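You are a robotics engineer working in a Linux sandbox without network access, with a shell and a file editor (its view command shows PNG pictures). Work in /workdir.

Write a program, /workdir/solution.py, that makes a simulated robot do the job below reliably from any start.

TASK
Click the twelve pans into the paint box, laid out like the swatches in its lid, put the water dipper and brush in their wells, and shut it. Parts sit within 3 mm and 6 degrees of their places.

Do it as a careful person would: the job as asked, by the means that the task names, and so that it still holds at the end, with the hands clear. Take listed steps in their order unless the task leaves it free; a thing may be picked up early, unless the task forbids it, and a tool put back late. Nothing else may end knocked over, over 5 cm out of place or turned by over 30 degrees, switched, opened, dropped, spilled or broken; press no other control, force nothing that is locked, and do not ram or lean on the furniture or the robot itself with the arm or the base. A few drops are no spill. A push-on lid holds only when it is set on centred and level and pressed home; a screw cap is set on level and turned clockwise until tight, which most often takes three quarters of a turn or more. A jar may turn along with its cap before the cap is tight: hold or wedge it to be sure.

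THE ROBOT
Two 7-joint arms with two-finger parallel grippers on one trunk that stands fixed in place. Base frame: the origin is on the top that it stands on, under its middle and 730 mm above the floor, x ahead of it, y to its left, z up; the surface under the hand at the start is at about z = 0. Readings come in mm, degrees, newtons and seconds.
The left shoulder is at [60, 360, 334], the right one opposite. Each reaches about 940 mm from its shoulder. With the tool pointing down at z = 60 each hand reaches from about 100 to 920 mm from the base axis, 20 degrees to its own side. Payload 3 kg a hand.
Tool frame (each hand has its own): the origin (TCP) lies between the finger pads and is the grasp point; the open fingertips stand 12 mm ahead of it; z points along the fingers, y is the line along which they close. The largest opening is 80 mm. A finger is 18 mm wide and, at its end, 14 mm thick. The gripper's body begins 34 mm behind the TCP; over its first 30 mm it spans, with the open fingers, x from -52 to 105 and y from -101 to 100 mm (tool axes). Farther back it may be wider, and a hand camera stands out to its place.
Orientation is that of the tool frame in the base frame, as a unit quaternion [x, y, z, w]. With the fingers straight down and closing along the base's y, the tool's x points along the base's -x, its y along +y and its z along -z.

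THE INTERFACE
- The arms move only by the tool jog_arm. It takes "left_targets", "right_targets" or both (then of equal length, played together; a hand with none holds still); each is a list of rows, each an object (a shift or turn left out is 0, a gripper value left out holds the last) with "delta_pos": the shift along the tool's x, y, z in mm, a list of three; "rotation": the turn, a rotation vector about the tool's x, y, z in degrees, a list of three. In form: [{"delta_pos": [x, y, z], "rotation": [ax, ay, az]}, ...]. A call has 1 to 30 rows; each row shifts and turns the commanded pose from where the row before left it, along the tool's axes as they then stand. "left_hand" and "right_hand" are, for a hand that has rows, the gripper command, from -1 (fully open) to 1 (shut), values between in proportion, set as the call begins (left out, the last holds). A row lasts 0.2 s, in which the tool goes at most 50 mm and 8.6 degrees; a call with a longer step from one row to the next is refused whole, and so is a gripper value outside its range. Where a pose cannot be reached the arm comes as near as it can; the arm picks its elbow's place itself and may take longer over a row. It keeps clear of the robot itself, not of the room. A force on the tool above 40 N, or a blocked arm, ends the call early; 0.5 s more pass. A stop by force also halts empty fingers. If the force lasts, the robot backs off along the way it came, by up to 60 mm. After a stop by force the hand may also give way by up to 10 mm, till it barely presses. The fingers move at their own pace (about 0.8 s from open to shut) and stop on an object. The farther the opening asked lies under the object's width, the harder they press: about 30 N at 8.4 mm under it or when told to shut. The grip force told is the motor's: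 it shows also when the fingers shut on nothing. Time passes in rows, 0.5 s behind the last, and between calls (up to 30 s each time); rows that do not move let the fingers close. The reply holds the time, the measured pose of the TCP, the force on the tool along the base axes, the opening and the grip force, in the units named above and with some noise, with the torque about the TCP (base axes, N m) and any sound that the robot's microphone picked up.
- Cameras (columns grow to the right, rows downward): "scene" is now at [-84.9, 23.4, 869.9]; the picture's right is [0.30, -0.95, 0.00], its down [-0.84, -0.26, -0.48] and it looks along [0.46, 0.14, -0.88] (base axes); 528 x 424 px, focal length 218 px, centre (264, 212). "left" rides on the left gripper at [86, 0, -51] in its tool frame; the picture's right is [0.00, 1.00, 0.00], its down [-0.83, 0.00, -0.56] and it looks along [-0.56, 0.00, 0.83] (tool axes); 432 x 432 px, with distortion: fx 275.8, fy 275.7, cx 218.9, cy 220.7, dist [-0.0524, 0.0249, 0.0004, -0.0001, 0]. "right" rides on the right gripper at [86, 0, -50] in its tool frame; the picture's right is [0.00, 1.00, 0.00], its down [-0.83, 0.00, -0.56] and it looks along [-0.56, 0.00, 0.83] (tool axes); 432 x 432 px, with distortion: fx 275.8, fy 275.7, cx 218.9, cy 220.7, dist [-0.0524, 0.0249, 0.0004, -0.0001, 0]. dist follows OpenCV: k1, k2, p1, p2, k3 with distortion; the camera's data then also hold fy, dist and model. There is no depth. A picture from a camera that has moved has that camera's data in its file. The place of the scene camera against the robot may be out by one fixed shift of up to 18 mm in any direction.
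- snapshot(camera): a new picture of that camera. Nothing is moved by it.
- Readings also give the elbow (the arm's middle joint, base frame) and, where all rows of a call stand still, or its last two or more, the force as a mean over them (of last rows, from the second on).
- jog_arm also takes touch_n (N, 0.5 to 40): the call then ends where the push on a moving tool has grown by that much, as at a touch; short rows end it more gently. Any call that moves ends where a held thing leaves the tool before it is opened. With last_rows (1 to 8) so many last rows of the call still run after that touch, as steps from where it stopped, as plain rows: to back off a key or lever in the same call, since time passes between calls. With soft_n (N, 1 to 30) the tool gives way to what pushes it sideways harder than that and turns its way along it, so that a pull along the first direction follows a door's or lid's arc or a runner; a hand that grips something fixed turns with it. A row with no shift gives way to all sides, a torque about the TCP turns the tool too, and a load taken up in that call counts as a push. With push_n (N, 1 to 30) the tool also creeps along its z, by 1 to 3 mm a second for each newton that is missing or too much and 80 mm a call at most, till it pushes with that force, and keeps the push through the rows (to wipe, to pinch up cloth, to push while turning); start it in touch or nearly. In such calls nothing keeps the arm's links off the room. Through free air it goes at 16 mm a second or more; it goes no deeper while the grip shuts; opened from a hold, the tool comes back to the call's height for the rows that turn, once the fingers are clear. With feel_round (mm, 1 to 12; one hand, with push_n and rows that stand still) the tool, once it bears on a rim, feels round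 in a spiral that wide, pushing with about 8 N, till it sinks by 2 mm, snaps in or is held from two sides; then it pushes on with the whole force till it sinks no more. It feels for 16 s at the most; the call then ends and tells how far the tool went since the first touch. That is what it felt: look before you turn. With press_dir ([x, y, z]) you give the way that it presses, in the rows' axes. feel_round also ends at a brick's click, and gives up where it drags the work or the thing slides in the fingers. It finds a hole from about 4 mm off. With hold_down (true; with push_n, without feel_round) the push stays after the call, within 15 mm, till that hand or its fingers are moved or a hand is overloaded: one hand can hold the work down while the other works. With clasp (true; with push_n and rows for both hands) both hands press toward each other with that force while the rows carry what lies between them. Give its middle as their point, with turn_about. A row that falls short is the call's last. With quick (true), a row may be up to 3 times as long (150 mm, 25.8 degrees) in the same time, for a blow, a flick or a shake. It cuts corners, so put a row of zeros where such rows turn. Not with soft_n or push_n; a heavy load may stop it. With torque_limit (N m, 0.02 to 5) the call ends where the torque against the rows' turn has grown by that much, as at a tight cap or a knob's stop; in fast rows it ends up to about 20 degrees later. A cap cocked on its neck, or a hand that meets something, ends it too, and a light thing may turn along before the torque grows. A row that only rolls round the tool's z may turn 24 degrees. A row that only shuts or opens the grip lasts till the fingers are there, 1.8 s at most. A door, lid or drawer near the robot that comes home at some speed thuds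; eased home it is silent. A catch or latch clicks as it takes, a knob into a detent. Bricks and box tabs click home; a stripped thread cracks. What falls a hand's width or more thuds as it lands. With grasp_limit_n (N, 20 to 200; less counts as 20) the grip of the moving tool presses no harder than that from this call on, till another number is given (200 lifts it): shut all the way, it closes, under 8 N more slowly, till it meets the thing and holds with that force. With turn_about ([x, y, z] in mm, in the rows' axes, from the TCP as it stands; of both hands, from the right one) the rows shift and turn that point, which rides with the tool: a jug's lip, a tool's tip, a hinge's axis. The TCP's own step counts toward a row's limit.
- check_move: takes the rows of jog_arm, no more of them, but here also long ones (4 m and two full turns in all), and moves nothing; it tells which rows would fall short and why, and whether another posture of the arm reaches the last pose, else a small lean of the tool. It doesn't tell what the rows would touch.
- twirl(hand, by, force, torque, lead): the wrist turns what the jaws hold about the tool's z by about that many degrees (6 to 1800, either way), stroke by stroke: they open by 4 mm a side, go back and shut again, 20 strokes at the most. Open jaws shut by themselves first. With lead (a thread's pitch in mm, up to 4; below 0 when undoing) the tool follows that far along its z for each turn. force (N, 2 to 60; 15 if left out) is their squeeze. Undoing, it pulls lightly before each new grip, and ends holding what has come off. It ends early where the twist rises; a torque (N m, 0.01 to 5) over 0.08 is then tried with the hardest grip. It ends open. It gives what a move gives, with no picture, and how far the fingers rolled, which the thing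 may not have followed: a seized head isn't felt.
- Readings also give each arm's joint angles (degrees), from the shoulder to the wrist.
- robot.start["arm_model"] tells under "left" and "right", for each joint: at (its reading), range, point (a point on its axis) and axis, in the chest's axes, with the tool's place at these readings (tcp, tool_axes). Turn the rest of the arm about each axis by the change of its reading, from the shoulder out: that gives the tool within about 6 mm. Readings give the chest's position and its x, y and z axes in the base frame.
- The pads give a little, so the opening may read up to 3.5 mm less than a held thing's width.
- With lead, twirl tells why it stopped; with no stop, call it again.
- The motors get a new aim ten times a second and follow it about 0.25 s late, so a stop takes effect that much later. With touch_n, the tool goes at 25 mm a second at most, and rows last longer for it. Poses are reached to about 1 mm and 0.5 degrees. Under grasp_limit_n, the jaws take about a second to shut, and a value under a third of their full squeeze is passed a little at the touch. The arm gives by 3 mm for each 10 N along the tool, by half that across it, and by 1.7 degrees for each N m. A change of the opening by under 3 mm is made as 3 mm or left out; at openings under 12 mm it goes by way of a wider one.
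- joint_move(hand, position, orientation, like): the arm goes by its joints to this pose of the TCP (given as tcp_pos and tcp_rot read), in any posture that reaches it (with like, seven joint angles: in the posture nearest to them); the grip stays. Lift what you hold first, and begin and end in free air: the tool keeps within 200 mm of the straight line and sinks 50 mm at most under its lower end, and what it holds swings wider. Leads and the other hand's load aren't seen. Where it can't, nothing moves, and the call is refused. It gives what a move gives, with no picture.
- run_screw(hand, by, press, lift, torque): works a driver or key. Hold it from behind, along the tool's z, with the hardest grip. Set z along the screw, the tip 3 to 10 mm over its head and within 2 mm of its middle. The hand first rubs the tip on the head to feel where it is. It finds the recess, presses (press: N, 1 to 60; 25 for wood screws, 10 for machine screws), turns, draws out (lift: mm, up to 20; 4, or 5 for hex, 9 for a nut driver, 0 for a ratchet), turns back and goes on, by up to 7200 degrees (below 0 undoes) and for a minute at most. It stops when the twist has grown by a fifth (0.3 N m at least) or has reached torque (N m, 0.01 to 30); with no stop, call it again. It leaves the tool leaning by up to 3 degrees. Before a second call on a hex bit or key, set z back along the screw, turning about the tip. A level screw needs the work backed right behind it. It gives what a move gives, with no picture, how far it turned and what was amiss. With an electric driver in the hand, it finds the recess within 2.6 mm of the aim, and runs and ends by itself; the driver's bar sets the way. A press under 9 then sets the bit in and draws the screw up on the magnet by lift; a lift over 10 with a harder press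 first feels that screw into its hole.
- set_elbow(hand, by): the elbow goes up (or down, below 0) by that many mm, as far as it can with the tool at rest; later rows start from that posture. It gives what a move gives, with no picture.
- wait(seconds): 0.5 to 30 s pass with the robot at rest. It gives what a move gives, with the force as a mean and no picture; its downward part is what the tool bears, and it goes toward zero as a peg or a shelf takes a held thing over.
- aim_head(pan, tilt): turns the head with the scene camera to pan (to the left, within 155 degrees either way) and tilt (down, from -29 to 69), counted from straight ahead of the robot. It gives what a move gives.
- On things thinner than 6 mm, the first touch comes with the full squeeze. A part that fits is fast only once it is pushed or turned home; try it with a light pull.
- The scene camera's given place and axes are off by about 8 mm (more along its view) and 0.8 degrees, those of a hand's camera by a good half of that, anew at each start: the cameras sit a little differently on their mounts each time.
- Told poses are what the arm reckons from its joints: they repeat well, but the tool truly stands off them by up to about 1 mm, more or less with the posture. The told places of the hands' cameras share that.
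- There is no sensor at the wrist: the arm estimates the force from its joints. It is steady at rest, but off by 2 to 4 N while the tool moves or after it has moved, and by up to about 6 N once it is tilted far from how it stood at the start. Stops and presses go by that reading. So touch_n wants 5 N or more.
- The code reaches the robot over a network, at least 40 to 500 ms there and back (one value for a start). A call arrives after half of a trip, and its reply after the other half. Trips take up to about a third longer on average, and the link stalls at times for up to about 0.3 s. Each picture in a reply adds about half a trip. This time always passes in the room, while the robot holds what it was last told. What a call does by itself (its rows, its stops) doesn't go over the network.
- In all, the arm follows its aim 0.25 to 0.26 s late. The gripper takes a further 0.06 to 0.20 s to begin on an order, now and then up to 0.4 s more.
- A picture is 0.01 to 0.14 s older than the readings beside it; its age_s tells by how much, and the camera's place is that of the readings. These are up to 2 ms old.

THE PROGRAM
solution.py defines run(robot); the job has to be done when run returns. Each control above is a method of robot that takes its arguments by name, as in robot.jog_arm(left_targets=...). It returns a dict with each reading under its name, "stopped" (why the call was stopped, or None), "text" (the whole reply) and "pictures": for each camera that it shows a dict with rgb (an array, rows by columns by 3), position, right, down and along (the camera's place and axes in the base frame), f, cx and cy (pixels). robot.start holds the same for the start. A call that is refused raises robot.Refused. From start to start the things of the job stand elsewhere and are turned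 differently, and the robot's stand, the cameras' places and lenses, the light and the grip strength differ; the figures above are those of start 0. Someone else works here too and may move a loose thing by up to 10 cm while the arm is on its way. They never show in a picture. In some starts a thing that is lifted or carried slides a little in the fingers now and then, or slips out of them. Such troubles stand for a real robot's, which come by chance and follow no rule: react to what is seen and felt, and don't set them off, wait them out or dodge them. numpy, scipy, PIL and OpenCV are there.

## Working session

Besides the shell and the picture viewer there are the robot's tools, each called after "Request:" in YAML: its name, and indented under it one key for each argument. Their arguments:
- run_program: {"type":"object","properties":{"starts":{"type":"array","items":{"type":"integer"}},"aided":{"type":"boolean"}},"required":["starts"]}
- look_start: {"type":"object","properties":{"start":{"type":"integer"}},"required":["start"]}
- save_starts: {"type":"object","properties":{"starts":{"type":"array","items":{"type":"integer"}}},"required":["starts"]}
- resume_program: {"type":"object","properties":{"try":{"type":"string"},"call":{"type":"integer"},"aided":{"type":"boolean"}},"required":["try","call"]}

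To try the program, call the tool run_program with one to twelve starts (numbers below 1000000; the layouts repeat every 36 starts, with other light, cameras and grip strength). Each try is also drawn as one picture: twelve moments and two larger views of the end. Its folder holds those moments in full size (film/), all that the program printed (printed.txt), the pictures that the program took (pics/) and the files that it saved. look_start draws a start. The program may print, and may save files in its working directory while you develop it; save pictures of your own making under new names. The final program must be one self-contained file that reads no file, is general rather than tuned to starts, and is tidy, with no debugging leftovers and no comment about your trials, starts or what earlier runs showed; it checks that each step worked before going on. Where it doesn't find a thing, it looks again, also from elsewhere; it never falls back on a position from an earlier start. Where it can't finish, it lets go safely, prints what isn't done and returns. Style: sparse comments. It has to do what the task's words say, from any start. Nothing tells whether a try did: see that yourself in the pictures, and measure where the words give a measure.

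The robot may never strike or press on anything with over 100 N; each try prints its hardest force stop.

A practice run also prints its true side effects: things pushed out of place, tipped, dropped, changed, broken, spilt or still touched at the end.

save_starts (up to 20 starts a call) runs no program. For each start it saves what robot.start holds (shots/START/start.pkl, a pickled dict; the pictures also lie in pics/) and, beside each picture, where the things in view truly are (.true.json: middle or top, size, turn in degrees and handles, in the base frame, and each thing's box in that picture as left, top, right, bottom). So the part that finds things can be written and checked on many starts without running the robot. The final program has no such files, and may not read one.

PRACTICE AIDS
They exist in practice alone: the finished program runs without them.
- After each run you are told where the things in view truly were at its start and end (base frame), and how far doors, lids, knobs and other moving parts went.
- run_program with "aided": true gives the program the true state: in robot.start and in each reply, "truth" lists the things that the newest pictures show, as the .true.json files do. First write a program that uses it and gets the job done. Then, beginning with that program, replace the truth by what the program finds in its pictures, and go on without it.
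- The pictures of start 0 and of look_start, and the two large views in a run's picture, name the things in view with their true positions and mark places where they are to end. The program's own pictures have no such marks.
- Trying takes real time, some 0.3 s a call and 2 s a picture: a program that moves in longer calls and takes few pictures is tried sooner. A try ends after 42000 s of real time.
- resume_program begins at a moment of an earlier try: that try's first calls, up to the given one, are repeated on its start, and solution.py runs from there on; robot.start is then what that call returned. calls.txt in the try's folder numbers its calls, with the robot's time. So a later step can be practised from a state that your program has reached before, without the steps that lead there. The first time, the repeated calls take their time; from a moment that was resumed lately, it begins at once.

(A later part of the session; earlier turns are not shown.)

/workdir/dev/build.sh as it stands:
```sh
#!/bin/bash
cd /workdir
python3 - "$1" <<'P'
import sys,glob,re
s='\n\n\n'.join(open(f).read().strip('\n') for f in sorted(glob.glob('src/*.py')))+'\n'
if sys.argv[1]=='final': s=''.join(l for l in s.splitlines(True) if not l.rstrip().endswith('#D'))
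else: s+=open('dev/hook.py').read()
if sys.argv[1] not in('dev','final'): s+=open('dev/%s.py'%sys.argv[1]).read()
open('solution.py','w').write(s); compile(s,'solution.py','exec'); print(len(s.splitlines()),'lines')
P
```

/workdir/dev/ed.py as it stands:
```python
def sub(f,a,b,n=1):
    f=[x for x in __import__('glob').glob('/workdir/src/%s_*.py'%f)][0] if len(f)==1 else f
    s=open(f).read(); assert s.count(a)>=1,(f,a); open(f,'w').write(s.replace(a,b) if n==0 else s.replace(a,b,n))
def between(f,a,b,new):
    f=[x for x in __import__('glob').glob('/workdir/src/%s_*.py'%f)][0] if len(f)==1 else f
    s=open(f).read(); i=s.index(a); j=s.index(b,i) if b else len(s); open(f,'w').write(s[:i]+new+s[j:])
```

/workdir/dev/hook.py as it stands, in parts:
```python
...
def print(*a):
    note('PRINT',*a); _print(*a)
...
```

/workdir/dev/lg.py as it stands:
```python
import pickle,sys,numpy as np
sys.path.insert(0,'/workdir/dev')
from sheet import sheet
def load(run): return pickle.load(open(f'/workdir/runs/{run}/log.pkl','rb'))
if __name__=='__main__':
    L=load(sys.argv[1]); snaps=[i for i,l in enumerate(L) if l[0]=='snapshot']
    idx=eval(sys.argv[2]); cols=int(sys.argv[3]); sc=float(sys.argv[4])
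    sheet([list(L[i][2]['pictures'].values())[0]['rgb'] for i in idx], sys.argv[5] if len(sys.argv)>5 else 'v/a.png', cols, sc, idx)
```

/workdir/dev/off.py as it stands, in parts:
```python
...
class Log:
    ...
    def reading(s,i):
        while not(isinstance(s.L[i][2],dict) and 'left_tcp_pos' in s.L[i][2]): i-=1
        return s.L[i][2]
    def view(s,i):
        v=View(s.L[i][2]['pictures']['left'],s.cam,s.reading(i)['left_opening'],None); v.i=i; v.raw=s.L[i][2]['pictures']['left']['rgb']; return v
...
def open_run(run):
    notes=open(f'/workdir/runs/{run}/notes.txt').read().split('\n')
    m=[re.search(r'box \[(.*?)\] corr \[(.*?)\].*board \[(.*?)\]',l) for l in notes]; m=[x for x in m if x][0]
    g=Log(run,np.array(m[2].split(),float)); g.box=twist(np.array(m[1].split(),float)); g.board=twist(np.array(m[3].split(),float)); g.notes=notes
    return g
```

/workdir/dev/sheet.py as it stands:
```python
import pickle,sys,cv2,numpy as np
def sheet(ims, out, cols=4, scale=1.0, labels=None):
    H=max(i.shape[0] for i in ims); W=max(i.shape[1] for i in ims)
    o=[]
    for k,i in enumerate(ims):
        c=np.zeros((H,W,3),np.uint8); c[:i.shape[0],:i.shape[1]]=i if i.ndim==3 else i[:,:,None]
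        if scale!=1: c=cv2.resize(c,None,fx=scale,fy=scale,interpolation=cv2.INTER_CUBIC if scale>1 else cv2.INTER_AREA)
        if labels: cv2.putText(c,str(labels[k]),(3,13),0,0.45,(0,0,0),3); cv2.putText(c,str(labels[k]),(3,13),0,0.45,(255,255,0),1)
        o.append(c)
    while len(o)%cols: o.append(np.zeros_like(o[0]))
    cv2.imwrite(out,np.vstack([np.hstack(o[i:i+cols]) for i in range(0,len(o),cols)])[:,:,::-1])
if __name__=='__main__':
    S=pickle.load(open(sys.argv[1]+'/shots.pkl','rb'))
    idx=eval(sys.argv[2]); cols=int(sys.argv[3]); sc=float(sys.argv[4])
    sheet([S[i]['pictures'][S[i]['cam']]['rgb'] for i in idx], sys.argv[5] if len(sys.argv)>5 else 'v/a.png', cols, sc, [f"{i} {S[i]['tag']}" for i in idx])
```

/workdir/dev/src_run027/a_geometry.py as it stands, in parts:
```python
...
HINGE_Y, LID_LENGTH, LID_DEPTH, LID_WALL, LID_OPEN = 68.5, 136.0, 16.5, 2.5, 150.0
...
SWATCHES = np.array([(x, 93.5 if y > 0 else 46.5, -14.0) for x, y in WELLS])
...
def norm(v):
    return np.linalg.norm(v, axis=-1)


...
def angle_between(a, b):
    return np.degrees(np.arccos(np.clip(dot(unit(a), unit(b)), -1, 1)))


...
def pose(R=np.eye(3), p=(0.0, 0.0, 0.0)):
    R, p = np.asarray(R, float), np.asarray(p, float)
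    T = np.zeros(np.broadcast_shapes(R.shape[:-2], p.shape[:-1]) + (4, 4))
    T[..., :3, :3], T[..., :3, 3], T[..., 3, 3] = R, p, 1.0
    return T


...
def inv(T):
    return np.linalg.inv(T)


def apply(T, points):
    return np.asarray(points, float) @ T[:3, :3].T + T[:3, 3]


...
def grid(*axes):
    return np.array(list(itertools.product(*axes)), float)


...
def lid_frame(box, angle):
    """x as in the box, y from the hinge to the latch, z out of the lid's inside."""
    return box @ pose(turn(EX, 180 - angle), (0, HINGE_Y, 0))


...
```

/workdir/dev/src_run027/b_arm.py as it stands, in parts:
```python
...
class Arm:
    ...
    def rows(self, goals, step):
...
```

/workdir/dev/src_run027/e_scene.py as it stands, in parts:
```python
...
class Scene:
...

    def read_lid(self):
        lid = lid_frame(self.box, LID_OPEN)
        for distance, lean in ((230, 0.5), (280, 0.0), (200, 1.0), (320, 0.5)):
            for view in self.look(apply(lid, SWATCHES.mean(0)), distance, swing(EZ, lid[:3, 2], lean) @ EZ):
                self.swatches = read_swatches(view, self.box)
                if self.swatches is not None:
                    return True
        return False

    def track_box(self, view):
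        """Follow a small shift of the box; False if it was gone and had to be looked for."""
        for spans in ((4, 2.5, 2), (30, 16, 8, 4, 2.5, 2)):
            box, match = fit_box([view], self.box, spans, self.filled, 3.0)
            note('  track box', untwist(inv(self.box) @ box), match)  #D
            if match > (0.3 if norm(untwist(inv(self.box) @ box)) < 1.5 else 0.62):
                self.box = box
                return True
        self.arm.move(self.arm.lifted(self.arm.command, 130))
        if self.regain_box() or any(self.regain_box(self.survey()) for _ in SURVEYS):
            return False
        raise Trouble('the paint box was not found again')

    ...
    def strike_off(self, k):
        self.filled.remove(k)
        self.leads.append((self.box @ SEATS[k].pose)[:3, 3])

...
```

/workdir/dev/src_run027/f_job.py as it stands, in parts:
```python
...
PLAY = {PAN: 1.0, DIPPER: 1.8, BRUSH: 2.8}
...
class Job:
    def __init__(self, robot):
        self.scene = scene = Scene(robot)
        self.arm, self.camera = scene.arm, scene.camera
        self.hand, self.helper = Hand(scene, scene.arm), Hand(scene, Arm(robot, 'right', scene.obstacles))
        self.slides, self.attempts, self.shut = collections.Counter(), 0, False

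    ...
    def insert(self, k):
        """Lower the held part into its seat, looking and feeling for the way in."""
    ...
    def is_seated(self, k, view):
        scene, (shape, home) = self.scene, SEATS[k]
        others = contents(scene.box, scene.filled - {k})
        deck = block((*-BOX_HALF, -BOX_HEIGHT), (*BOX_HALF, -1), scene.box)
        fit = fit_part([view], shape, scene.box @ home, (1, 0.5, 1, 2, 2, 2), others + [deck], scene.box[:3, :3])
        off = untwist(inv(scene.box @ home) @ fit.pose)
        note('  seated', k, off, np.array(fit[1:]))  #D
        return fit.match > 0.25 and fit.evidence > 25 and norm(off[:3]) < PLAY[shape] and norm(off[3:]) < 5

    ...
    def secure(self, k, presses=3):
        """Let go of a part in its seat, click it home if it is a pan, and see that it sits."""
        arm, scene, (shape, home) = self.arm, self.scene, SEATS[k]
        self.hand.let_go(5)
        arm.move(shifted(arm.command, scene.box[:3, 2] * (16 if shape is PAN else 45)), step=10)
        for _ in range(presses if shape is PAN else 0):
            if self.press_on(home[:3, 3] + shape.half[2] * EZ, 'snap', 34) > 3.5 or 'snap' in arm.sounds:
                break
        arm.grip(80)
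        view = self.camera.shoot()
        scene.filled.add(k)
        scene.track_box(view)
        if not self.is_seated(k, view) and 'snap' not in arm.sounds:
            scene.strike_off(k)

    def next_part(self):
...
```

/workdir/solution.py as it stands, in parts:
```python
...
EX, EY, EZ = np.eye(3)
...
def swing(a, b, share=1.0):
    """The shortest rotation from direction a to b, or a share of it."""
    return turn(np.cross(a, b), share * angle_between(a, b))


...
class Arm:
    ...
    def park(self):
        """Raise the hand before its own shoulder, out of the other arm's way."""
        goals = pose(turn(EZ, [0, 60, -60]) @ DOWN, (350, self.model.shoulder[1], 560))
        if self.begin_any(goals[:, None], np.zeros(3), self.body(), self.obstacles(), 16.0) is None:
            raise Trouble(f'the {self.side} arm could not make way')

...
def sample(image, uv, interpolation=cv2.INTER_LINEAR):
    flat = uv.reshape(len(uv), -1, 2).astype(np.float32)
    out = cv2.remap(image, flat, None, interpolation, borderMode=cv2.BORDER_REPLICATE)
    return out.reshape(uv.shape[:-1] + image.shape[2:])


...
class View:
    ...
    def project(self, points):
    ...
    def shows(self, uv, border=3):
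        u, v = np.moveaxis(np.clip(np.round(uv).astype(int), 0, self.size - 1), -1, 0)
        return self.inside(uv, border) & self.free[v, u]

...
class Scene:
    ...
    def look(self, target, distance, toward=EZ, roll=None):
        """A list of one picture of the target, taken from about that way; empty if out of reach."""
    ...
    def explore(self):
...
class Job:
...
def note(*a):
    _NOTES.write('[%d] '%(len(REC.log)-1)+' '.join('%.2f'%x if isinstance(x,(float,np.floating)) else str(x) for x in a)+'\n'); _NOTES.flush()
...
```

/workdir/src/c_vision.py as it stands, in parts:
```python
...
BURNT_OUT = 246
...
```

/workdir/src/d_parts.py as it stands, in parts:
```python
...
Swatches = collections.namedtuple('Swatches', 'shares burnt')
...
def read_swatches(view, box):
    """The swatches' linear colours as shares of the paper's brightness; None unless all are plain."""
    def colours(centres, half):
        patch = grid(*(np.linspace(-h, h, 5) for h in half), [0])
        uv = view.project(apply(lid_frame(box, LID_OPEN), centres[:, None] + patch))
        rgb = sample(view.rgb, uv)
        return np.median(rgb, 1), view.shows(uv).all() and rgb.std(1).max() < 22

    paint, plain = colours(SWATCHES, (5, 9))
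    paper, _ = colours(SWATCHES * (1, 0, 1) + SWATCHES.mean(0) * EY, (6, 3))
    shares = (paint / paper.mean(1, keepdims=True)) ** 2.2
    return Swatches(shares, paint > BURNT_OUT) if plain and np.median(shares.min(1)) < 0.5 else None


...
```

View /workdir/v/a.png

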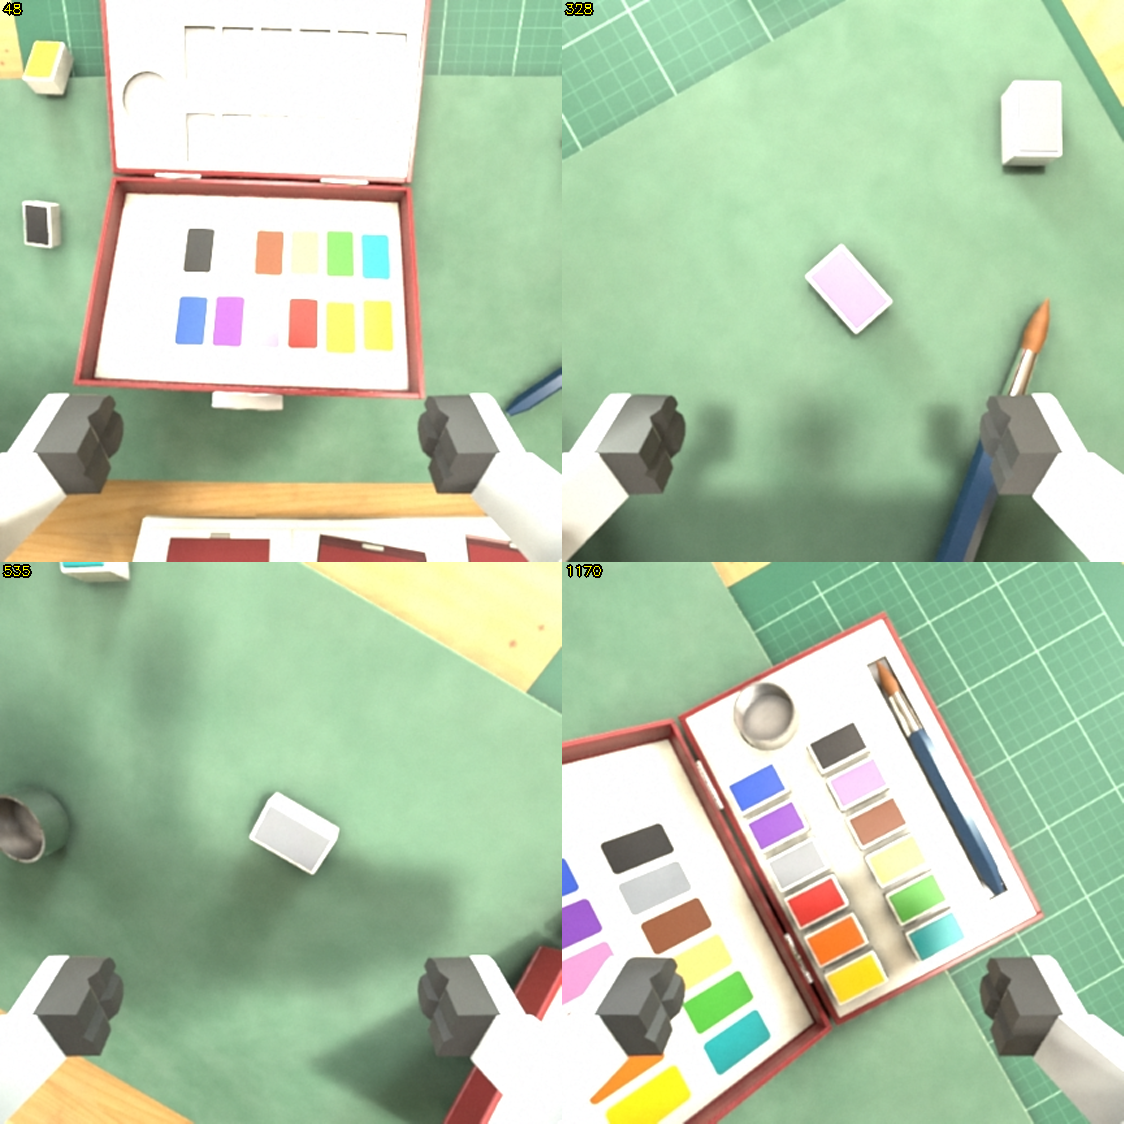

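```bash
cd /workdir && cat dev/off.py | head -60; cat > dev/sw_views.py <<'E'
import sys; sys.path.insert(0,'/workdir/dev')
import off
from plan_all import *
off.note=lambda *a:None
for run in sys.argv[1:]:
    g=open_run(run); lid=lid_frame(g.box,LID_OPEN); rows=[]
    for i in g.snaps:
        v=g.view(i); s=read_swatches(v,g.box)
        if s is None: continue
        c=apply(lid,SWATCHES.mean(0))
        axis=v.pose[:3,2] if hasattr(v,'pose') else None
        rows.append((int(s.burnt.sum()),i,round(float(norm(v.eye-c))),round(float(angle_between(v.eye-c,-lid[:3,2]))),round(float(angle_between(v.eye-c,lid[:3,2]))),round(float(angle_between(-axis,lid[:3,2]))),apply(inv(g.box),v.eye).round(),s.shares[10].round(2)))
    print(run)
    for r in sorted(rows,key=lambda r:r[0]): print(*r)
E
python3 dev/sw_views.py 029_start132; sed -n 1,110p src/c_vision.py
```

```text
"""offline: load the sources and rebuild views from a log"""
import pickle,sys,re,glob,numpy as np
sys.path.insert(0,'/workdir/dev')
from sheet import sheet
np.set_printoptions(suppress=True,precision=2,linewidth=170)
for _f in sorted(glob.glob('/workdir/src/*.py')):
    exec(compile(open(_f).read(),_f,'exec'),globals())
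class FakeRobot:
    def __init__(s,start): s.start=start
class Log:
    def __init__(s,run,corr=None):
        s.L=pickle.load(open(f'/workdir/runs/{run}/log.pkl','rb'))
        s.robot=FakeRobot(s.L[0][2]); s.arm=Arm(s.robot,'left',None); s.cam=Camera(s.robot,s.arm)
        s.snaps=[i for i,l in enumerate(s.L) if l[0]=='snapshot']
        for i in s.snaps:
            s.arm.reading=s.reading(i); s.cam.mounts.append(inv(s.arm.tool)@told_pose(s.L[i][2]['pictures']['left']))
        if corr is not None: s.cam.correction=twist(np.array(corr))
    def reading(s,i):
        while not(isinstance(s.L[i][2],dict) and 'left_tcp_pos' in s.L[i][2]): i-=1
        return s.L[i][2]
    def view(s,i):
        v=View(s.L[i][2]['pictures']['left'],s.cam,s.reading(i)['left_opening'],None); v.i=i; v.raw=s.L[i][2]['pictures']['left']['rgb']; return v
    def truth(s,upto):
        tr={}
        for l in s.L[:upto+1]:
            if isinstance(l[2],dict):
                for t in l[2].get('truth',[]): tr[t['name']]=t
        return tr
CORR={'009_start15':[2.81,1.39,4.27,0.21,0.12,0.22],'009_start0':[-4.24,1.83,-1.68,-0.43,-0.66,-0.07]}
BOX={'009_start15':[559.84,208.13,19.62,-2.63,0.94,36.49],'009_start0':[441.73,217.22,19.13,-2.56,0.74,39.55]}
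def draw(v,shape,T,size=160,mm=50,lines=True):
    c=v.project(T[:3,3]); z=v.focal[0]/v.local(T[:3,3])[2]; k=size/(mm*z)
    M=np.array([[k,0,size/2-k*c[0]],[0,k,size/2-k*c[1]]])
    im=cv2.warpAffine(v.raw,M,(size,size),flags=cv2.INTER_CUBIC)
    if lines:
        P,_,_,w=shape.edges(T,v.eye)
        for p,wi,kd in zip(v.project(P),w,shape.kinds):
            if wi>0: cv2.circle(im,tuple(np.round((M@np.r_[p,1])*16).astype(int)),14,(0,255,255) if kd==PAINT else (255,0,255),-1,cv2.LINE_AA,4)
    return im
def note(*a): print(*['%.2f'%x if isinstance(x,(float,np.floating)) else x for x in a])
def open_run(run):
    notes=open(f'/workdir/runs/{run}/notes.txt').read().split('\n')
    m=[re.search(r'box \[(.*?)\] corr \[(.*?)\].*board \[(.*?)\]',l) for l in notes]; m=[x for x in m if x][0]
    g=Log(run,np.array(m[2].split(),float)); g.box=twist(np.array(m[1].split(),float)); g.board=twist(np.array(m[3].split(),float)); g.notes=notes
    return g
029_start132
17 41 268 145 35 18 [ 65. -85. 150.] [1. 1. 1.]
19 48 230 164 16 16 [-19.  79. 246.] [1. 1. 1.]
21 20 252 128 52 31 [-56. 226. 255.] [1. 1. 1.]
# Pictures

BURNT_OUT = 246


def sample(image, uv, interpolation=cv2.INTER_LINEAR):
    flat = uv.reshape(len(uv), -1, 2).astype(np.float32)
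    out = cv2.remap(image, flat, None, interpolation, borderMode=cv2.BORDER_REPLICATE)
    return out.reshape(uv.shape[:-1] + image.shape[2:])


def told_pose(picture):
    axes = np.array([picture['right'], picture['down'], picture['along']]).T
    return pose(Rotation.from_matrix(axes).as_matrix(), picture['position'])


class Camera:
    """The left hand's camera, with the correction to where it is said to sit."""

    def __init__(self, robot, arm):
        self.robot, self.arm = robot, arm
        self.correction = np.eye(4)
        self.mounts = [inv(arm.tool) @ told_pose(robot.start['pictures']['left'])]

    @property
    def mount(self):
        mean = np.mean(self.mounts, axis=0)
        return pose(Rotation.from_matrix(mean[:3, :3]).as_matrix(), mean[:3, 3]) @ self.correction

    def shoot(self):
        self.arm.take_reply(self.robot.wait(seconds=0.5))
        picture = self.robot.snapshot(camera='left')['pictures']['left']
        self.mounts.append(inv(self.arm.tool) @ told_pose(picture))
        return View(picture, self, self.arm.opening, self.arm.load)


class View:
    def __init__(self, picture, camera, opening, load):
        self.told, self.opening, self.load = told_pose(picture), opening, load
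        self.focal = np.array([picture['f'], picture.get('fy', picture['f'])])
        self.centre = np.array([picture['cx'], picture['cy']])
        self.dist = np.array(picture.get('dist', np.zeros(5)), float)
        self.rgb = cv2.GaussianBlur(picture['rgb'].astype(np.float32), (0, 0), 0.5)
        self.size = np.array(self.rgb.shape[1::-1])
        self.grey = self.rgb @ np.float32([0.3, 0.6, 0.1])
        self.white = self.rgb.min(2)
        r, g, b = np.moveaxis(self.rgb, 2, 0)
        self.red = np.clip((r - g - 0.8 * np.abs(g - b)) / (r + g + b + 30), 0, 0.25) * 400
        self.place(camera)

    def place(self, camera):
        self.pose = self.told @ camera.correction
        self.eye = self.pose[:3, 3]
        self.tool = self.pose @ inv(camera.mount)
        self.free = ~self.covered(placed(finger_blocks(self.opening), self.tool), 4)

    def local(self, points):
        return (points - self.eye) @ self.pose[:3, :3]

    def project(self, points):
        c = self.local(np.asarray(points, float))
        x, y = np.moveaxis(np.clip(c[..., :2] / np.maximum(c[..., 2:], 1.0), -3, 3), -1, 0)
        k1, k2, p1, p2, k3 = self.dist
        r2 = np.minimum(x * x + y * y, 1.6)
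        gain = 1 + r2 * (k1 + r2 * (k2 + r2 * k3))
        return np.stack([x * gain + 2 * p1 * x * y + p2 * (r2 + 2 * x * x),
                         y * gain + 2 * p2 * x * y + p1 * (r2 + 2 * y * y)], -1) * self.focal + self.centre

    def covered(self, blocks, grow):
        mask = np.zeros(self.grey.shape, np.uint8)
        for b in blocks:
            ends = corners(b)
            points = np.linspace(ends[:, None], ends[None], 7).reshape(-1, 3)
            points = points[self.local(points)[:, 2] > 15]
            if len(points) > 2:
                cv2.fillConvexPoly(mask, cv2.convexHull(np.round(self.project(points)).astype(np.int32)), 1)
        return cv2.dilate(mask, np.ones((2 * grow + 1,) * 2, np.uint8)) > 0

    def inside(self, uv, border=3):
        return ((uv > border) & (uv < self.size - 1 - border)).all(-1)

    def shows(self, uv, border=3):
        u, v = np.moveaxis(np.clip(np.round(uv).astype(int), 0, self.size - 1), -1, 0)
        return self.inside(uv, border) & self.free[v, u]

    def across(self, points, tangents, normals):
        """Edge points in the picture, with directions along the edge and toward its normal."""
        uv = self.project(points)
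        along = unit(self.project(points + 0.3 * tangents) - uv)
        out = along[..., ::-1] * (1, -1)
        side = dot(self.project(points + 0.3 * normals) - uv, out)
        return uv, along, out * np.where(side < 0, -1, 1)[..., None]

    def pull(self, points, out):
        """Pixels moved along `out` for each mm that the points move."""
        c = self.local(points)
        scaled = out * self.focal / c[:, 2:]
        return np.c_[scaled, -dot(scaled, c[:, :2]) / c[:, 2]] @ self.pose[:3, :3].T


def steps(image, uv, along, out, offsets, width=1.0):
    """The rise of the image across each edge point, at each offset from it."""
    line = uv[:, None] + offsets[..., None] * out[:, None]
    spread = line[:, :, None] + np.arange(-2.0, 2.1)[:, None] * along[:, None, None]
    half = out[:, None, None] * width / 2
    return (sample(image, spread + half, cv2.INTER_CUBIC) - sample(image, spread - half, cv2.INTER_CUBIC)).mean(2)


def peaks(response, offsets):
    """Place and height of each row's peak; height 0 where it lies at the row's end."""
```

```bash
cd /workdir && cp solution.py /tmp/sol_dev.py && cat > dev/exp_lid.py <<'E'

def _work(self):
    self.helper.arm.park(); sc=self.scene; sc.review=lambda *a:None; sc.explore()
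    lid=lid_frame(sc.box,LID_OPEN); c=apply(lid,SWATCHES.mean(0))
    for distance,lean in ((150,0),(150,1),(190,0.5)):
        for roll in (0,90,180,270):
            for v in sc.look(c,distance,swing(EZ,lid[:3,2],lean)@EZ,roll):
                uv=v.project(apply(lid,SWATCHES)); rgb=sample(v.rgb,uv)
                note('EXP',distance,lean,roll,v.shows(uv).sum(),(rgb>246).sum(1),rgb[10],rgb[3],rgb[1])
Job.work=_work
E
dev/build.sh exp_lid
```

```text
2019 lines
```

Request:
run_program:
  starts: [132]
  aided: true

```text
start 132: the program ran to its end; ended at 130 s after 89 calls; force stops 0; side effects: none; picture: runs/030_start132/film.png
truly, at the start (base frame, mm): paint box middle [552.0, 226.0, 14.0], turned 178.0 degrees; water dipper middle [224.0, 75.0, 17.0], turned -9.0 degrees; watercolor brush middle [807.0, 22.0, 14.0], turned 41.0 degrees; yellow paint pan middle [411.0, 229.0, 13.0], turned -4.0 degrees; orange paint pan middle [164.0, 180.0, 13.0], turned 130.0 degrees; red paint pan middle [319.0, 312.0, 7.0], turned 64.0 degrees; purple paint pan middle [282.0, 130.0, 15.0], turned -123.0 degrees; teal paint pan middle [225.0, 203.0, 15.0], turned -155.0 degrees; green paint pan middle [659.0, 386.0, 7.0], turned -95.0 degrees; beige paint pan middle [828.0, 283.0, 7.0], turned 79.0 degrees; brown paint pan middle [601.0, 345.0, 7.0], turned -69.0 degrees; black paint pan middle [390.0, 128.0, 15.0], turned 173.0 degrees; paint box leaflet middle [640.0, -247.0, 133.0], turned -179.0 degrees; paint box lid middle [547.0, 92.0, 48.0], turned to 150.0 degrees (shut 0.0, open 150.0)
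truly, at the end (base frame, mm): paint box middle [552.0, 226.0, 14.0], turned 178.0 degrees; water dipper middle [224.0, 75.0, 17.0], turned -9.0 degrees; watercolor brush middle [807.0, 22.0, 14.0], turned 41.0 degrees; yellow paint pan middle [411.0, 229.0, 13.0], turned -4.0 degrees; orange paint pan middle [164.0, 180.0, 13.0], turned 130.0 degrees; red paint pan middle [319.0, 312.0, 7.0], turned 64.0 degrees; pink paint pan middle [794.0, 115.0, 15.0], turned 12.0 degrees; purple paint pan middle [282.0, 130.0, 15.0], turned -123.0 degrees; blue paint pan middle [774.0, 186.0, 15.0], turned -121.0 degrees; teal paint pan middle [225.0, 203.0, 15.0], turned -155.0 degrees; green paint pan middle [659.0, 386.0, 7.0], turned -95.0 degrees; beige paint pan middle [828.0, 283.0, 7.0], turned 79.0 degrees; brown paint pan middle [601.0, 345.0, 7.0], turned -69.0 degrees; gray paint pan middle [893.0, 137.0, 15.0], turned 151.0 degrees; black paint pan middle [390.0, 128.0, 15.0], turned 173.0 degrees; paint box lid middle [547.0, 92.0, 48.0], turned to 150.0 degrees (shut 0.0, open 150.0)
truly, parts that move: paint box lid turns from 0 (shut) to 150 (open) degrees: 150 at the start, 150 to 150 on the way, 150 at the end
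Not done: 12 pan not in place, 1 dipper not in place, 1 brush not in place, lid not shut.
cpu 7 s, wall 100 s, 90 calls, 27 pictures
```

```bash
cd /workdir && grep EXP runs/030_start132/notes.txt; idx=$(grep EXP runs/030_start132/notes.txt | sed 's/\[\([0-9]*\)\].*/\1/' | paste -sd,); python3 dev/lg.py 030_start132 "[$idx]" 4 0.65 v/a.png
```

```text
[51] EXP 150 0 0 12 [2 2 1 3 1 1 0 1 2 0 2 0] [245.65 249.91 247.1 ] [254.94 254.56 254.94] [254.95 248.52 117.89]
[54] EXP 150 0 90 10 [2 1 1 2 1 1 2 1 2 0 3 0] [254.84 254.95 254.65] [254.5  219.79 254.31] [254.82 224.69  96.18]
[57] EXP 150 0 180 12 [2 1 1 2 0 1 0 1 2 0 0 0] [239.4  242.8  239.19] [254.25 210.79 253.59] [254.99 206.65  91.14]
[60] EXP 150 0 270 10 [2 1 1 2 0 3 0 0 2 0 3 0] [254.67 254.96 254.96] [254.45 203.6  252.04] [254.84 183.3   80.86]
[65] EXP 150 1 0 12 [2 1 1 1 0 1 0 1 2 0 0 0] [237.28 240.37 238.78] [254.98 195.93 241.06] [254.4  192.74  99.5 ]
[69] EXP 150 1 90 10 [2 1 1 2 1 1 2 1 2 0 3 0] [253.7  253.89 254.32] [254.75 233.3  254.95] [253.98 244.16 120.93]
[72] EXP 150 1 180 12 [2 1 1 2 0 1 2 1 2 0 3 0] [254.64 254.5  254.66] [254.97 199.56 252.79] [254.41 177.27  60.86]
[75] EXP 150 1 270 12 [1 1 1 1 0 1 0 0 2 0 0 0] [234.12 238.36 236.11] [254.85 186.54 243.3 ] [254.45 153.19  42.65]
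[78] EXP 190 0.50 0 12 [2 1 1 2 1 1 2 1 2 0 3 0] [254.79 254.94 254.64] [254.94 241.67 255.  ] [254.75 233.17 113.34]
[81] EXP 190 0.50 90 12 [2 1 1 2 1 1 2 1 2 0 3 0] [254.87 254.86 254.95] [254.87 233.54 254.87] [254.69 239.11 114.96]
[84] EXP 190 0.50 180 12 [2 1 1 2 1 1 1 1 2 0 3 0] [249.54 251.2  247.66] [254.92 223.51 254.94] [254.94 218.33  96.83]
[87] EXP 190 0.50 270 12 [2 1 1 2 0 1 0 0 2 0 0 0] [233.79 237.29 234.07] [254.81 198.67 252.95] [254.96 190.64  78.29]
```

View /workdir/v/a.png

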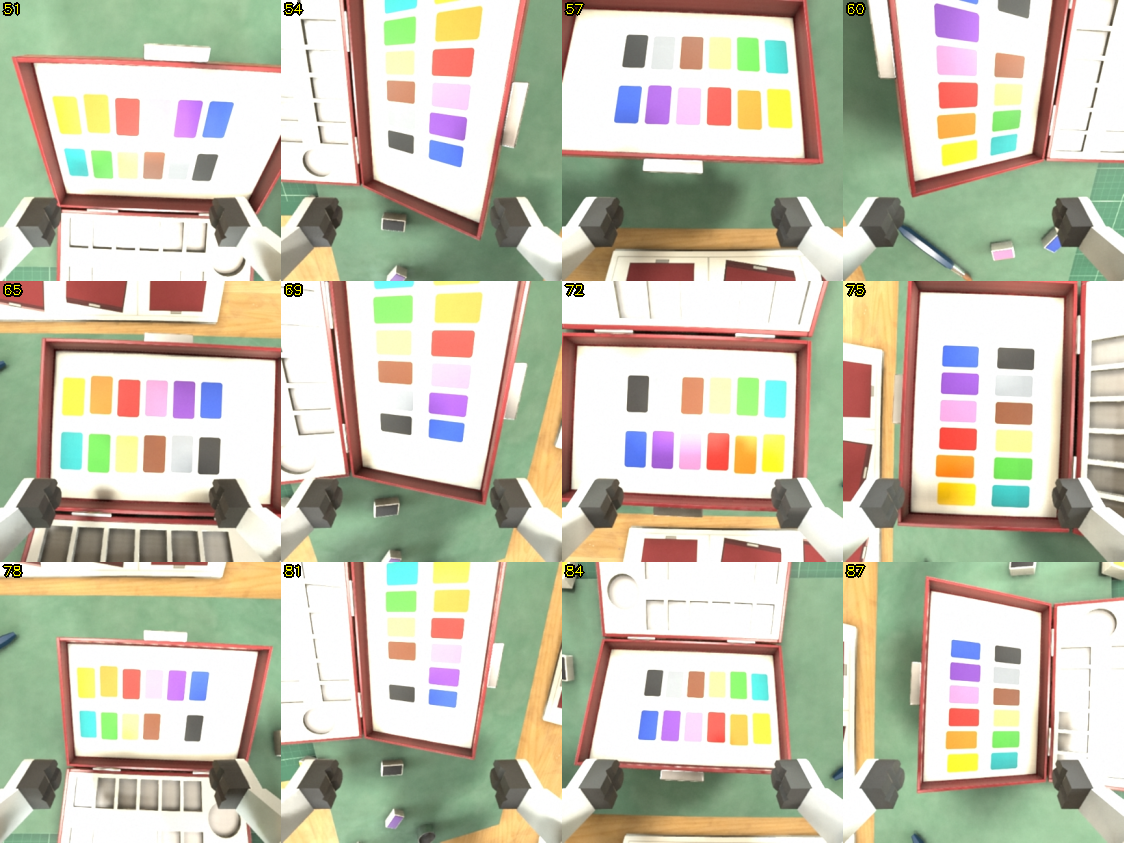

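```bash
cd /workdir && cat > dev/sw_burnt.py <<'E'
import sys; sys.path.insert(0,'/workdir/dev')
import off
from plan_all import *
off.note=lambda *a:None
for run in sys.argv[1:]:
    try: g=open_run(run)
    except Exception: continue
    hi=int(re.match(r'\[(\d+)\]',[l for l in g.notes if 'corr' in l][0])[1])
    s=read_swatches(g.view(max(i for i in g.snaps if i<=hi)),g.box)
    print(run[4:],s.burnt.sum(),end='; ',flush=True)
E
python3 dev/sw_burnt.py $(ls runs | grep -E '^02[3-6]_'); cat dev/ed.py
```

```text
start61 0; start62 0; start63 0; start65 3; start66 0; start67 4; start68 4; start69 0; start70 3; start92 3; start100 0; start101 0; start102 0; start103 0; start105 4; start107 3; start108 0; start109 2; start128 0; start98 0; start104 0; start106 0; start110 0; start111 3; start112 0; start113 0; start114 0; start115 2; start116 0; start117 0; start118 0; start119 0; def sub(f,a,b,n=1):
    f=[x for x in __import__('glob').glob('/workdir/src/%s_*.py'%f)][0] if len(f)==1 else f
    s=open(f).read(); assert s.count(a)>=1,(f,a); open(f,'w').write(s.replace(a,b) if n==0 else s.replace(a,b,n))
def between(f,a,b,new):
    f=[x for x in __import__('glob').glob('/workdir/src/%s_*.py'%f)][0] if len(f)==1 else f
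    s=open(f).read(); i=s.index(a); j=s.index(b,i) if b else len(s); open(f,'w').write(s[:i]+new+s[j:])
```

```bash
cd /workdir && python3 - <<'E'
import sys; sys.path.insert(0,'dev')
from ed import *
between('e','    def read_lid(self):','    def track_box(','''    def read_lid(self):
        """Read the swatches; if they are burnt out, also from sides where the hand may shade them."""
        lid, readings = lid_frame(self.box, LID_OPEN), []
        for distance, lean, roll in [(230, 0.5, None), *grid((150, 210), (1, 0.3), (0, 90, 180, 270))]:
            views = self.look(apply(lid, SWATCHES.mean(0)), distance, swing(EZ, lid[:3, 2], lean) @ EZ, roll)
            readings += filter(None, (read_swatches(view, self.box) for view in views))
            self.swatches = min(readings, key=lambda reading: reading.burnt.sum(), default=None)
            if self.swatches and self.swatches.burnt.sum() <= 6:
                break
        return self.swatches is not None

''')
sub('d','''    shares = (paint / paper.mean(1, keepdims=True)) ** 2.2
    return Swatches(shares, paint > BURNT_OUT) if plain and np.median(shares.min(1)) < 0.5 else None
''','''    shares = (paint / paper.mean(1, keepdims=True)) ** 2.2
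    return Swatches(shares, paint > BURNT_OUT) if plain and (shares.min(1) > 0.85).sum() < 2 else None
''')
sub('f',"        self.slides, self.attempts, self.shut = collections.Counter(), 0, False","        self.slides, self.clicked, self.attempts, self.shut = collections.Counter(), set(), 0, False")
sub('f',"        return fit.match > 0.25 and fit.evidence > 25 and norm(off[:3]) < PLAY[shape] and norm(off[3:]) < 5","""        plain = fit.evidence > 25 and (fit.match > 0.25 or k in self.clicked)
        return plain and norm(off[:3]) < PLAY[shape] and norm(off[3:]) < 5""")
sub('f',"""        if not self.is_seated(k, view) and 'snap' not in arm.sounds:
            scene.strike_off(k)
""","""        self.clicked.discard(k)
        if 'snap' in arm.sounds:
            self.clicked.add(k)
        elif not self.is_seated(k, view):
            scene.strike_off(k)
""")
E
grep -n "sounds" src/*.py; cat src/b_arm.py
```

```text
src/b_arm.py:92:        self.sounds = ''
src/b_arm.py:119:        self.sounds += ''.join(s for s in reply['text'].splitlines() if s.startswith('heard'))
src/b_arm.py:301:            note('  press', force, self.force, self.tool[:3, 3], self.sounds)  #D
src/b_arm.py:302:            if sound in self.sounds or push > limit - 2 or norm(self.force) > 36:
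src/f_job.py:309:        arm.sounds = ''
src/f_job.py:348:        note('  top', height, arm.sounds)  #D
src/f_job.py:475:        arm.sounds = ''
src/f_job.py:482:        self.secure(k, presses=3 if 'pop' in arm.sounds else 1)
src/f_job.py:490:            if self.press_on(home[:3, 3] + shape.half[2] * EZ, 'snap', 34) > 3.5 or 'snap' in arm.sounds:
src/f_job.py:497:        if 'snap' in arm.sounds:
src/f_job.py:560:            arm.sounds = ''
src/f_job.py:563:            self.shut = height < 4 and 'click' in arm.sounds
# The arm

class Kinematics:
    """An arm's model, for many postures at once."""

    REST = np.array([0.0, 10.0, 0.0, 120.0, 0.0, 55.0, -45.0])
    STIFFNESS = np.array([0.1, 0.1, 1.0, 0.1, 0.6, 0.2, 0.05])
    SEEDS = np.array([REST, (-50, 10, 15, 120, 60, 55, -45), (30, 10, -30, 120, -60, 55, -45),
                      (-35, 10, 45, 120, -30, 55, -45), (35, 10, -45, 120, 30, 55, -45)])
    STRAIGHTEST_ELBOW, STRAIGHTEST_WRIST, UPPER_ARM_ROLL, FOREARM_ROLL = 38.0, -12.0, 65.0, 150.0

    def __init__(self, start, side):
        model = start['arm_model'][side]
        chest = pose(np.array(start['chest axes']).T, start['chest position'])
        self.zero = np.array(model['at'])
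        self.points = apply(chest, model['point'])
        self.axes = unit(np.array(model['axis']) @ chest[:3, :3].T)
        self.tool = chest @ pose(np.array(model['tool_axes']).T, model['tcp'])
        self.low, self.high = (np.array(model['range']) + [4, -4]).T
        self.low[3], self.low[5] = self.STRAIGHTEST_ELBOW, self.STRAIGHTEST_WRIST
        self.high[[2, 4]] = self.UPPER_ARM_ROLL, self.FOREARM_ROLL
        self.low[[2, 4]] = -self.high[[2, 4]]
        self.shoulder = self.points[1]
        self.trunk = np.r_[MAST, placed([*FOOT, PARKED_SHOULDER], pose(p=-self.shoulder * EY))]

    def forward(self, q):
        """Tool poses, joint points and joint axes."""
        T, points, axes = np.eye(4)[None], [], []
        for i, (point, axis) in enumerate(zip(self.points, self.axes)):
            R = turn(axis, q[:, i] - self.zero[i])
            T = T @ pose(R, point - R @ point)
            points.append(T[:, :3, :3] @ point + T[:, :3, 3])
            axes.append(T[:, :3, :3] @ axis)
        return T @ self.tool, np.stack(points, 1), np.stack(axes, 1)

    def solve(self, goals, seeds, relax=0.25, rounds=40):
        """Postures for the goals, near to the seeds, and whether they reach them."""
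        q = np.array(np.broadcast_to(seeds, (len(goals), 7)))
        for i in range(rounds + 1):
            T, points, axes = self.forward(q)
            miss = goals[:, :3, 3] - T[:, :3, 3]
            skew = rotvec(goals[:, :3, :3] @ np.swapaxes(T[:, :3, :3], 1, 2))
            if i == rounds:
                return q, (norm(miss) < 0.4) & (norm(skew) < 0.3)
            Jt = np.concatenate([np.cross(axes, T[:, None, :3, 3] - points) / 300, axes], axis=2)
            J = np.swapaxes(Jt, 1, 2)
            drift = (relax if i < rounds - 12 else 0) * self.STIFFNESS * (seeds - q)
            error = np.c_[np.degrees(miss / 300), skew] - dot(J, drift[:, None])
            step = drift + (Jt @ np.linalg.solve(J @ Jt + 1e-3 * np.eye(6), error[..., None]))[..., 0]
            step /= np.maximum(np.abs(step).max(1, keepdims=True) / 25, 1)
            q = q + step
            if i < rounds - 30:
                q[:, 6] += dot(skew, axes[:, 6]) - dot(step, dot(axes, axes[:, 6:]))
                q[:, 6] = (q[:, 6] - self.REST[6] + 180) % 360 - 180 + self.REST[6]
            q = np.clip(q, self.low, self.high)

    def seeds(self, goals):
        """Starting postures (n, k, 7) with the arm facing each goal."""
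        out = goals[:, :3, 3] - self.shoulder
        ahead = self.points[6] - self.shoulder
        swung = np.degrees(np.arctan2(out[:, 1], out[:, 0]) - np.arctan2(ahead[1], ahead[0]))
        q = np.tile(self.SEEDS, (len(goals), 1, 1))
        q[:, :, 0] += (self.zero[0] + swung * self.axes[0, 2])[:, None]
        return q

    def strain(self, q):
        room = np.minimum(q - self.low, self.high - q)
        overturned = np.maximum(np.abs(q[:, 4]) - 110, 0) / np.clip(q[:, 5] / 2, 2, 8)
        return (self.STIFFNESS * ((q - self.REST) / 45) ** 2 + 3 * np.exp(-room / 5)).sum(1) + overturned

    def link_gaps(self, q, obstacles):
        """How far balls round the elbow, the forearm and the wrist stay from the obstacles."""
        _, points, axes = self.forward(q)
        elbow = [points[:, 3] + aside * axes[:, 3] for aside in (-55, 0, 55)]
        inward = axes[:, 4] * np.sign(dot(points[:, 3] - points[:, 4], axes[:, 4]))[:, None]
        forearm = [points[:, 4] + back * inward + aside * axes[:, 5]
                   for back in range(0, 301, 60) for aside in (0, 70) if back + aside < 310]
        return distance_to(np.stack(elbow + forearm, 1), np.r_[obstacles, self.trunk]).min((1, 2)) - 66


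class Arm:
    """Moves one arm and keeps track of its commanded pose."""

    USUAL_STRAIN = 5.0

    def __init__(self, robot, side, obstacles):
        self.robot, self.side, self.obstacles = robot, side, obstacles
        self.model = Kinematics(robot.start, side)
        self.reading = robot.start
        self.command = self.tool
        self.load = None
        self.sounds = ''

    def read(self, name):
        return np.array(self.reading[f'{self.side}_{name}'])

    @property
    def tool(self):
        return pose(Rotation.from_quat(self.read('tcp_rot')).as_matrix(), self.read('tcp_pos'))

    @property
    def joints(self):
        return self.read('joint angles')

    @property
    def opening(self):
        return float(self.read('opening'))

    @property
    def force(self):
        return self.read('wrist_force')

    def body(self, opening=None):
        hand = hand_blocks(self.opening if opening is None else opening)
        return hand if self.load is None else np.concatenate([hand, self.load[None]])

    def take_reply(self, reply):
        self.reading = reply
        self.sounds += ''.join(s for s in reply['text'].splitlines() if s.startswith('heard'))
        if reply['stopped'] or 'out of reach' in reply['text']:
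            self.command = self.tool
        if self.load is not None and (self.opening < 3.5 or 'left the' in (reply['stopped'] or '')):
            self.load = None
            raise Dropped('the part slipped out of the fingers')

    def rows(self, goals, step):
        out, at = [], self.command
        for goal in goals:
            shift, spin = goal[:3, 3] - at[:3, 3], rotvec(at[:3, :3].T @ goal[:3, :3])
            n = int(max(1, np.ceil(norm(shift) / step), np.ceil(norm(spin) / 8)))
            for i in range(n):
                R = at[:3, :3] @ turn(spin, norm(spin) * i / n)
                out.append({'delta_pos': (shift @ R / n).tolist(), 'rotation': (spin / n).tolist()})
            at = goal
        return out

    def move(self, *goals, step=35.0, opening=None, **options):
        """Go straight through the goals; False if the arm was stopped or fell short."""
        rows = self.rows(goals, step)
        if opening is not None:
            options[f'{self.side}_hand'] = float(np.clip(1 - opening / 40, -1, 1))
        for i in range(0, len(rows), 30):
            reply = self.robot.jog_arm(**{f'{self.side}_targets': rows[i:i + 30]}, **options)
            self.command = goals[-1]
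            self.take_reply(reply)
            if reply['stopped'] or 'out of reach' in reply['text']:
                return False
        return True

    def in_reach(self, *goals):
        rows = self.rows(goals, 35.0)[:30]
        return 'fall short' not in self.robot.check_move(**{f'{self.side}_targets': rows})['text']

    def grip(self, opening):
        for _ in range(4):
            done = self.move(self.command, self.command, opening=opening)
            if done and (abs(self.opening - opening) < 1.5 or self.read('gripper_force') > 10):
                break

    def settle(self, goal, within, tries=5):
        """Bring the tool over the goal; a small hop breaks the joints' dead band."""
        for _ in range(tries):
            miss = goal[:3, 3] - self.tool[:3, 3]
            if norm((miss @ goal[:3, :3])[:2]) < within and norm(miss) < 1.0:
                break
            aim = pose(goal[:3, :3], self.command[:3, 3] + miss * (0.5 if norm(miss) < 1.2 else 0.9))
            self.move(backed(aim, 2.5), aim)

    def gaps(self, tools, q, body, obstacles):
        return np.minimum(clearance(placed(body, tools), np.r_[obstacles, ROBOT_FEET]),
                          self.model.link_gaps(q, obstacles))

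    def free_paths(self, paths, order, body, obstacles, margin):
        """Yield, in batches, those of the tool paths (n, k, 4, 4) that are near enough and free."""
        wrist = backed(paths, 207)[..., :3, 3] - self.model.shoulder
        along = dot(wrist, paths[..., :3, 2])
        stretch = np.hypot(along, np.sqrt(np.maximum(dot(wrist, wrist) - along ** 2, 0)) - 88)
        order = order[(stretch[order] < 716).all(1)]
        solid = np.concatenate([obstacles, ROBOT_FEET])
        body = np.broadcast_to(body, (len(paths),) + body.shape[-3:])
        for many in np.array_split(order, len(order) // 400 + 1):
            for k in reversed(range(paths.shape[1])):
                many = many[clearance(placed(body[many], paths[many, k]), solid, margin + 1) > margin]
            yield from (many[i:i + 24] for i in range(0, len(many), 24))

    def choices(self, paths, costs, body, obstacles, margin):
        """Yield (total cost, index, first posture) for the paths that can be followed, the best first."""
        costs, model, found = np.asarray(costs, float), self.model, []
        for batch in self.free_paths(paths, np.argsort(costs, kind='stable'), body, obstacles, margin):
            while found and found[0][0] < costs[batch[0]] + self.USUAL_STRAIN:
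                yield heapq.heappop(found)
            seeds = model.seeds(paths[batch, -1])
            index = np.repeat(batch, seeds.shape[1])
            q, good = model.solve(paths[index, -1], seeds.reshape(-1, 7))
            room = model.link_gaps(q, obstacles)
            strain = model.strain(q) + 3 * np.exp(-room / 15)
            good &= room > margin
            for k in reversed(range(paths.shape[1] - 1)):
                q, reached = model.solve(paths[index, k], q, 0, 10)
                good &= reached
                strain = np.maximum(strain, model.strain(q))
            total = np.where(good, costs[index] + strain + np.abs(q - self.joints).max(1) / 60, np.inf)
            best = total.reshape(len(batch), -1).argmin(1) + seeds.shape[1] * np.arange(len(batch))
            for j in best[good[best]]:
                heapq.heappush(found, (total[j], index[j], q[j]))
        yield from sorted(found)

    def effort(self, paths, costs, body, obstacles, margin):
        return next((total for total, _, _ in self.choices(paths, costs, body, obstacles, margin)), np.inf)

    def lifted(self, T, height):
        """A pose above T, drawn back along the tool and out from the arm's own foot."""
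        rise, out = max(height - T[2, 3], 0), (T[:3, 3] - self.model.shoulder) * LEVEL
        room = np.clip(260 + 0.4 * height - norm(out), 0, 2 * height)
        return shifted(T, rise * EZ - min(rise, 40) * T[:3, 2] * LEVEL + room * unit(out))

    def route(self, goal, posture):
        """The lowest free way up from here, over by the joints and down to the goal; or None."""
        body, obstacles = self.body(), self.obstacles()
        best, widest = None, 0.0
        for height in (0, 75, 105, 140, 190, 260, 340):
            legs = np.concatenate([np.linspace(T, self.lifted(T, height), 8) for T in (self.command, goal)])
            q, good = self.model.solve(legs, np.repeat([self.joints, posture], 8, 0), 0, 20)
            if norm(legs[7, :3, 3] - legs[0, :3, 3]) < 1:
                q[:8], good[:8] = self.joints, True
            if not good[4:].all():
                continue
            across = np.linspace(q[7], q[15], 40)
            over = self.gaps(self.model.forward(across)[0], across, body, obstacles).min()
            straight = self.gaps(legs, q, body, obstacles).reshape(2, 8)
            if over > widest + 1 and (straight.min(1) > np.minimum(straight[:, 0] - 1, 2)).all():
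                best, widest = (legs[7], legs[15], q[15]), over
            if widest > 18:
                break
        return best

    def swing_to(self, goal, posture):
        """Go by the joints, in two stages where the whole way is refused."""
        try:
            reply = self.robot.joint_move(hand=self.side, position=goal[:3, 3].tolist(), like=posture.tolist(),
                                          orientation=Rotation.from_matrix(goal[:3, :3]).as_quat().tolist())
        except self.robot.Refused:
            halfway = (self.joints + posture) / 2
            return (np.abs(posture - halfway).max() > 15
                    and self.swing_to(self.model.forward(halfway[None])[0][0], halfway)
                    and np.abs(self.joints - halfway).max() < 12 and self.swing_to(goal, posture))
        self.command = goal
        self.take_reply(reply)
        return not reply['stopped']

    def travel(self, goal, posture):
        """Follow a route, planned anew after each rise; False if the arm did not get to its end."""
        for _ in range(4):
            route = self.route(goal, posture)
            if route is None:
                return False
            if norm(route[0][:3, 3] - self.command[:3, 3]) < 1:
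                break
            self.move(route[0])
        else:
            return False
        _, there, posture = route
        near = np.abs(posture - self.joints).max() < 14
        if not (near and self.move(there)) and not self.swing_to(there, posture):
            return False
        if norm(there[:3, 3] - goal[:3, 3]) > 1:
            self.move(goal)
        if norm(self.tool[:3, 3] - self.command[:3, 3]) > 4:
            self.command = self.tool
        return norm(self.tool[:3, 3] - goal[:3, 3]) < 6

    def begin_any(self, paths, costs, body, obstacles, margin):
        """Go to the first pose of the cheapest path that can be followed, and tell its index."""
        tries = 0
        for _, index, posture in itertools.islice(self.choices(paths, costs, body, obstacles, margin), 80):
            first, *rest = paths[index]
            before = self.reading
            if self.travel(first, posture) and (not rest or self.in_reach(*rest)):
                return index
            tries += self.reading is not before
            if tries == 10:
                break
        return None

    def park(self):
        """Raise the hand before its own shoulder, out of the other arm's way."""
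        goals = pose(turn(EZ, [0, 60, -60]) @ DOWN, (350, self.model.shoulder[1], 560))
        if self.begin_any(goals[:, None], np.zeros(3), self.body(), self.obstacles(), 16.0) is None:
            raise Trouble(f'the {self.side} arm could not make way')

    def touch(self, way, depth, step=1.0):
        """Feel along a direction; True if something was met."""
        return not self.move(shifted(self.command, way * depth), step=step, touch_n=6)

    def press(self, way, sound, limit):
        """From a touch, press in steps till the sound comes, and give way to sideways force."""
        resting, start = self.force, self.command
        for _ in range(14):
            force = self.force - resting
            push = -dot(force, way)
            note('  press', force, self.force, self.tool[:3, 3], self.sounds)  #D
            if sound in self.sounds or push > limit - 2 or norm(self.force) > 36:
                break
            deeper = np.clip((limit - push) / 6, 1.0, 3.0)
            if not self.move(shifted(self.command, way * deeper + 0.15 * (force + push * way)), step=1.5):
                break
        self.move(start, step=5)
```

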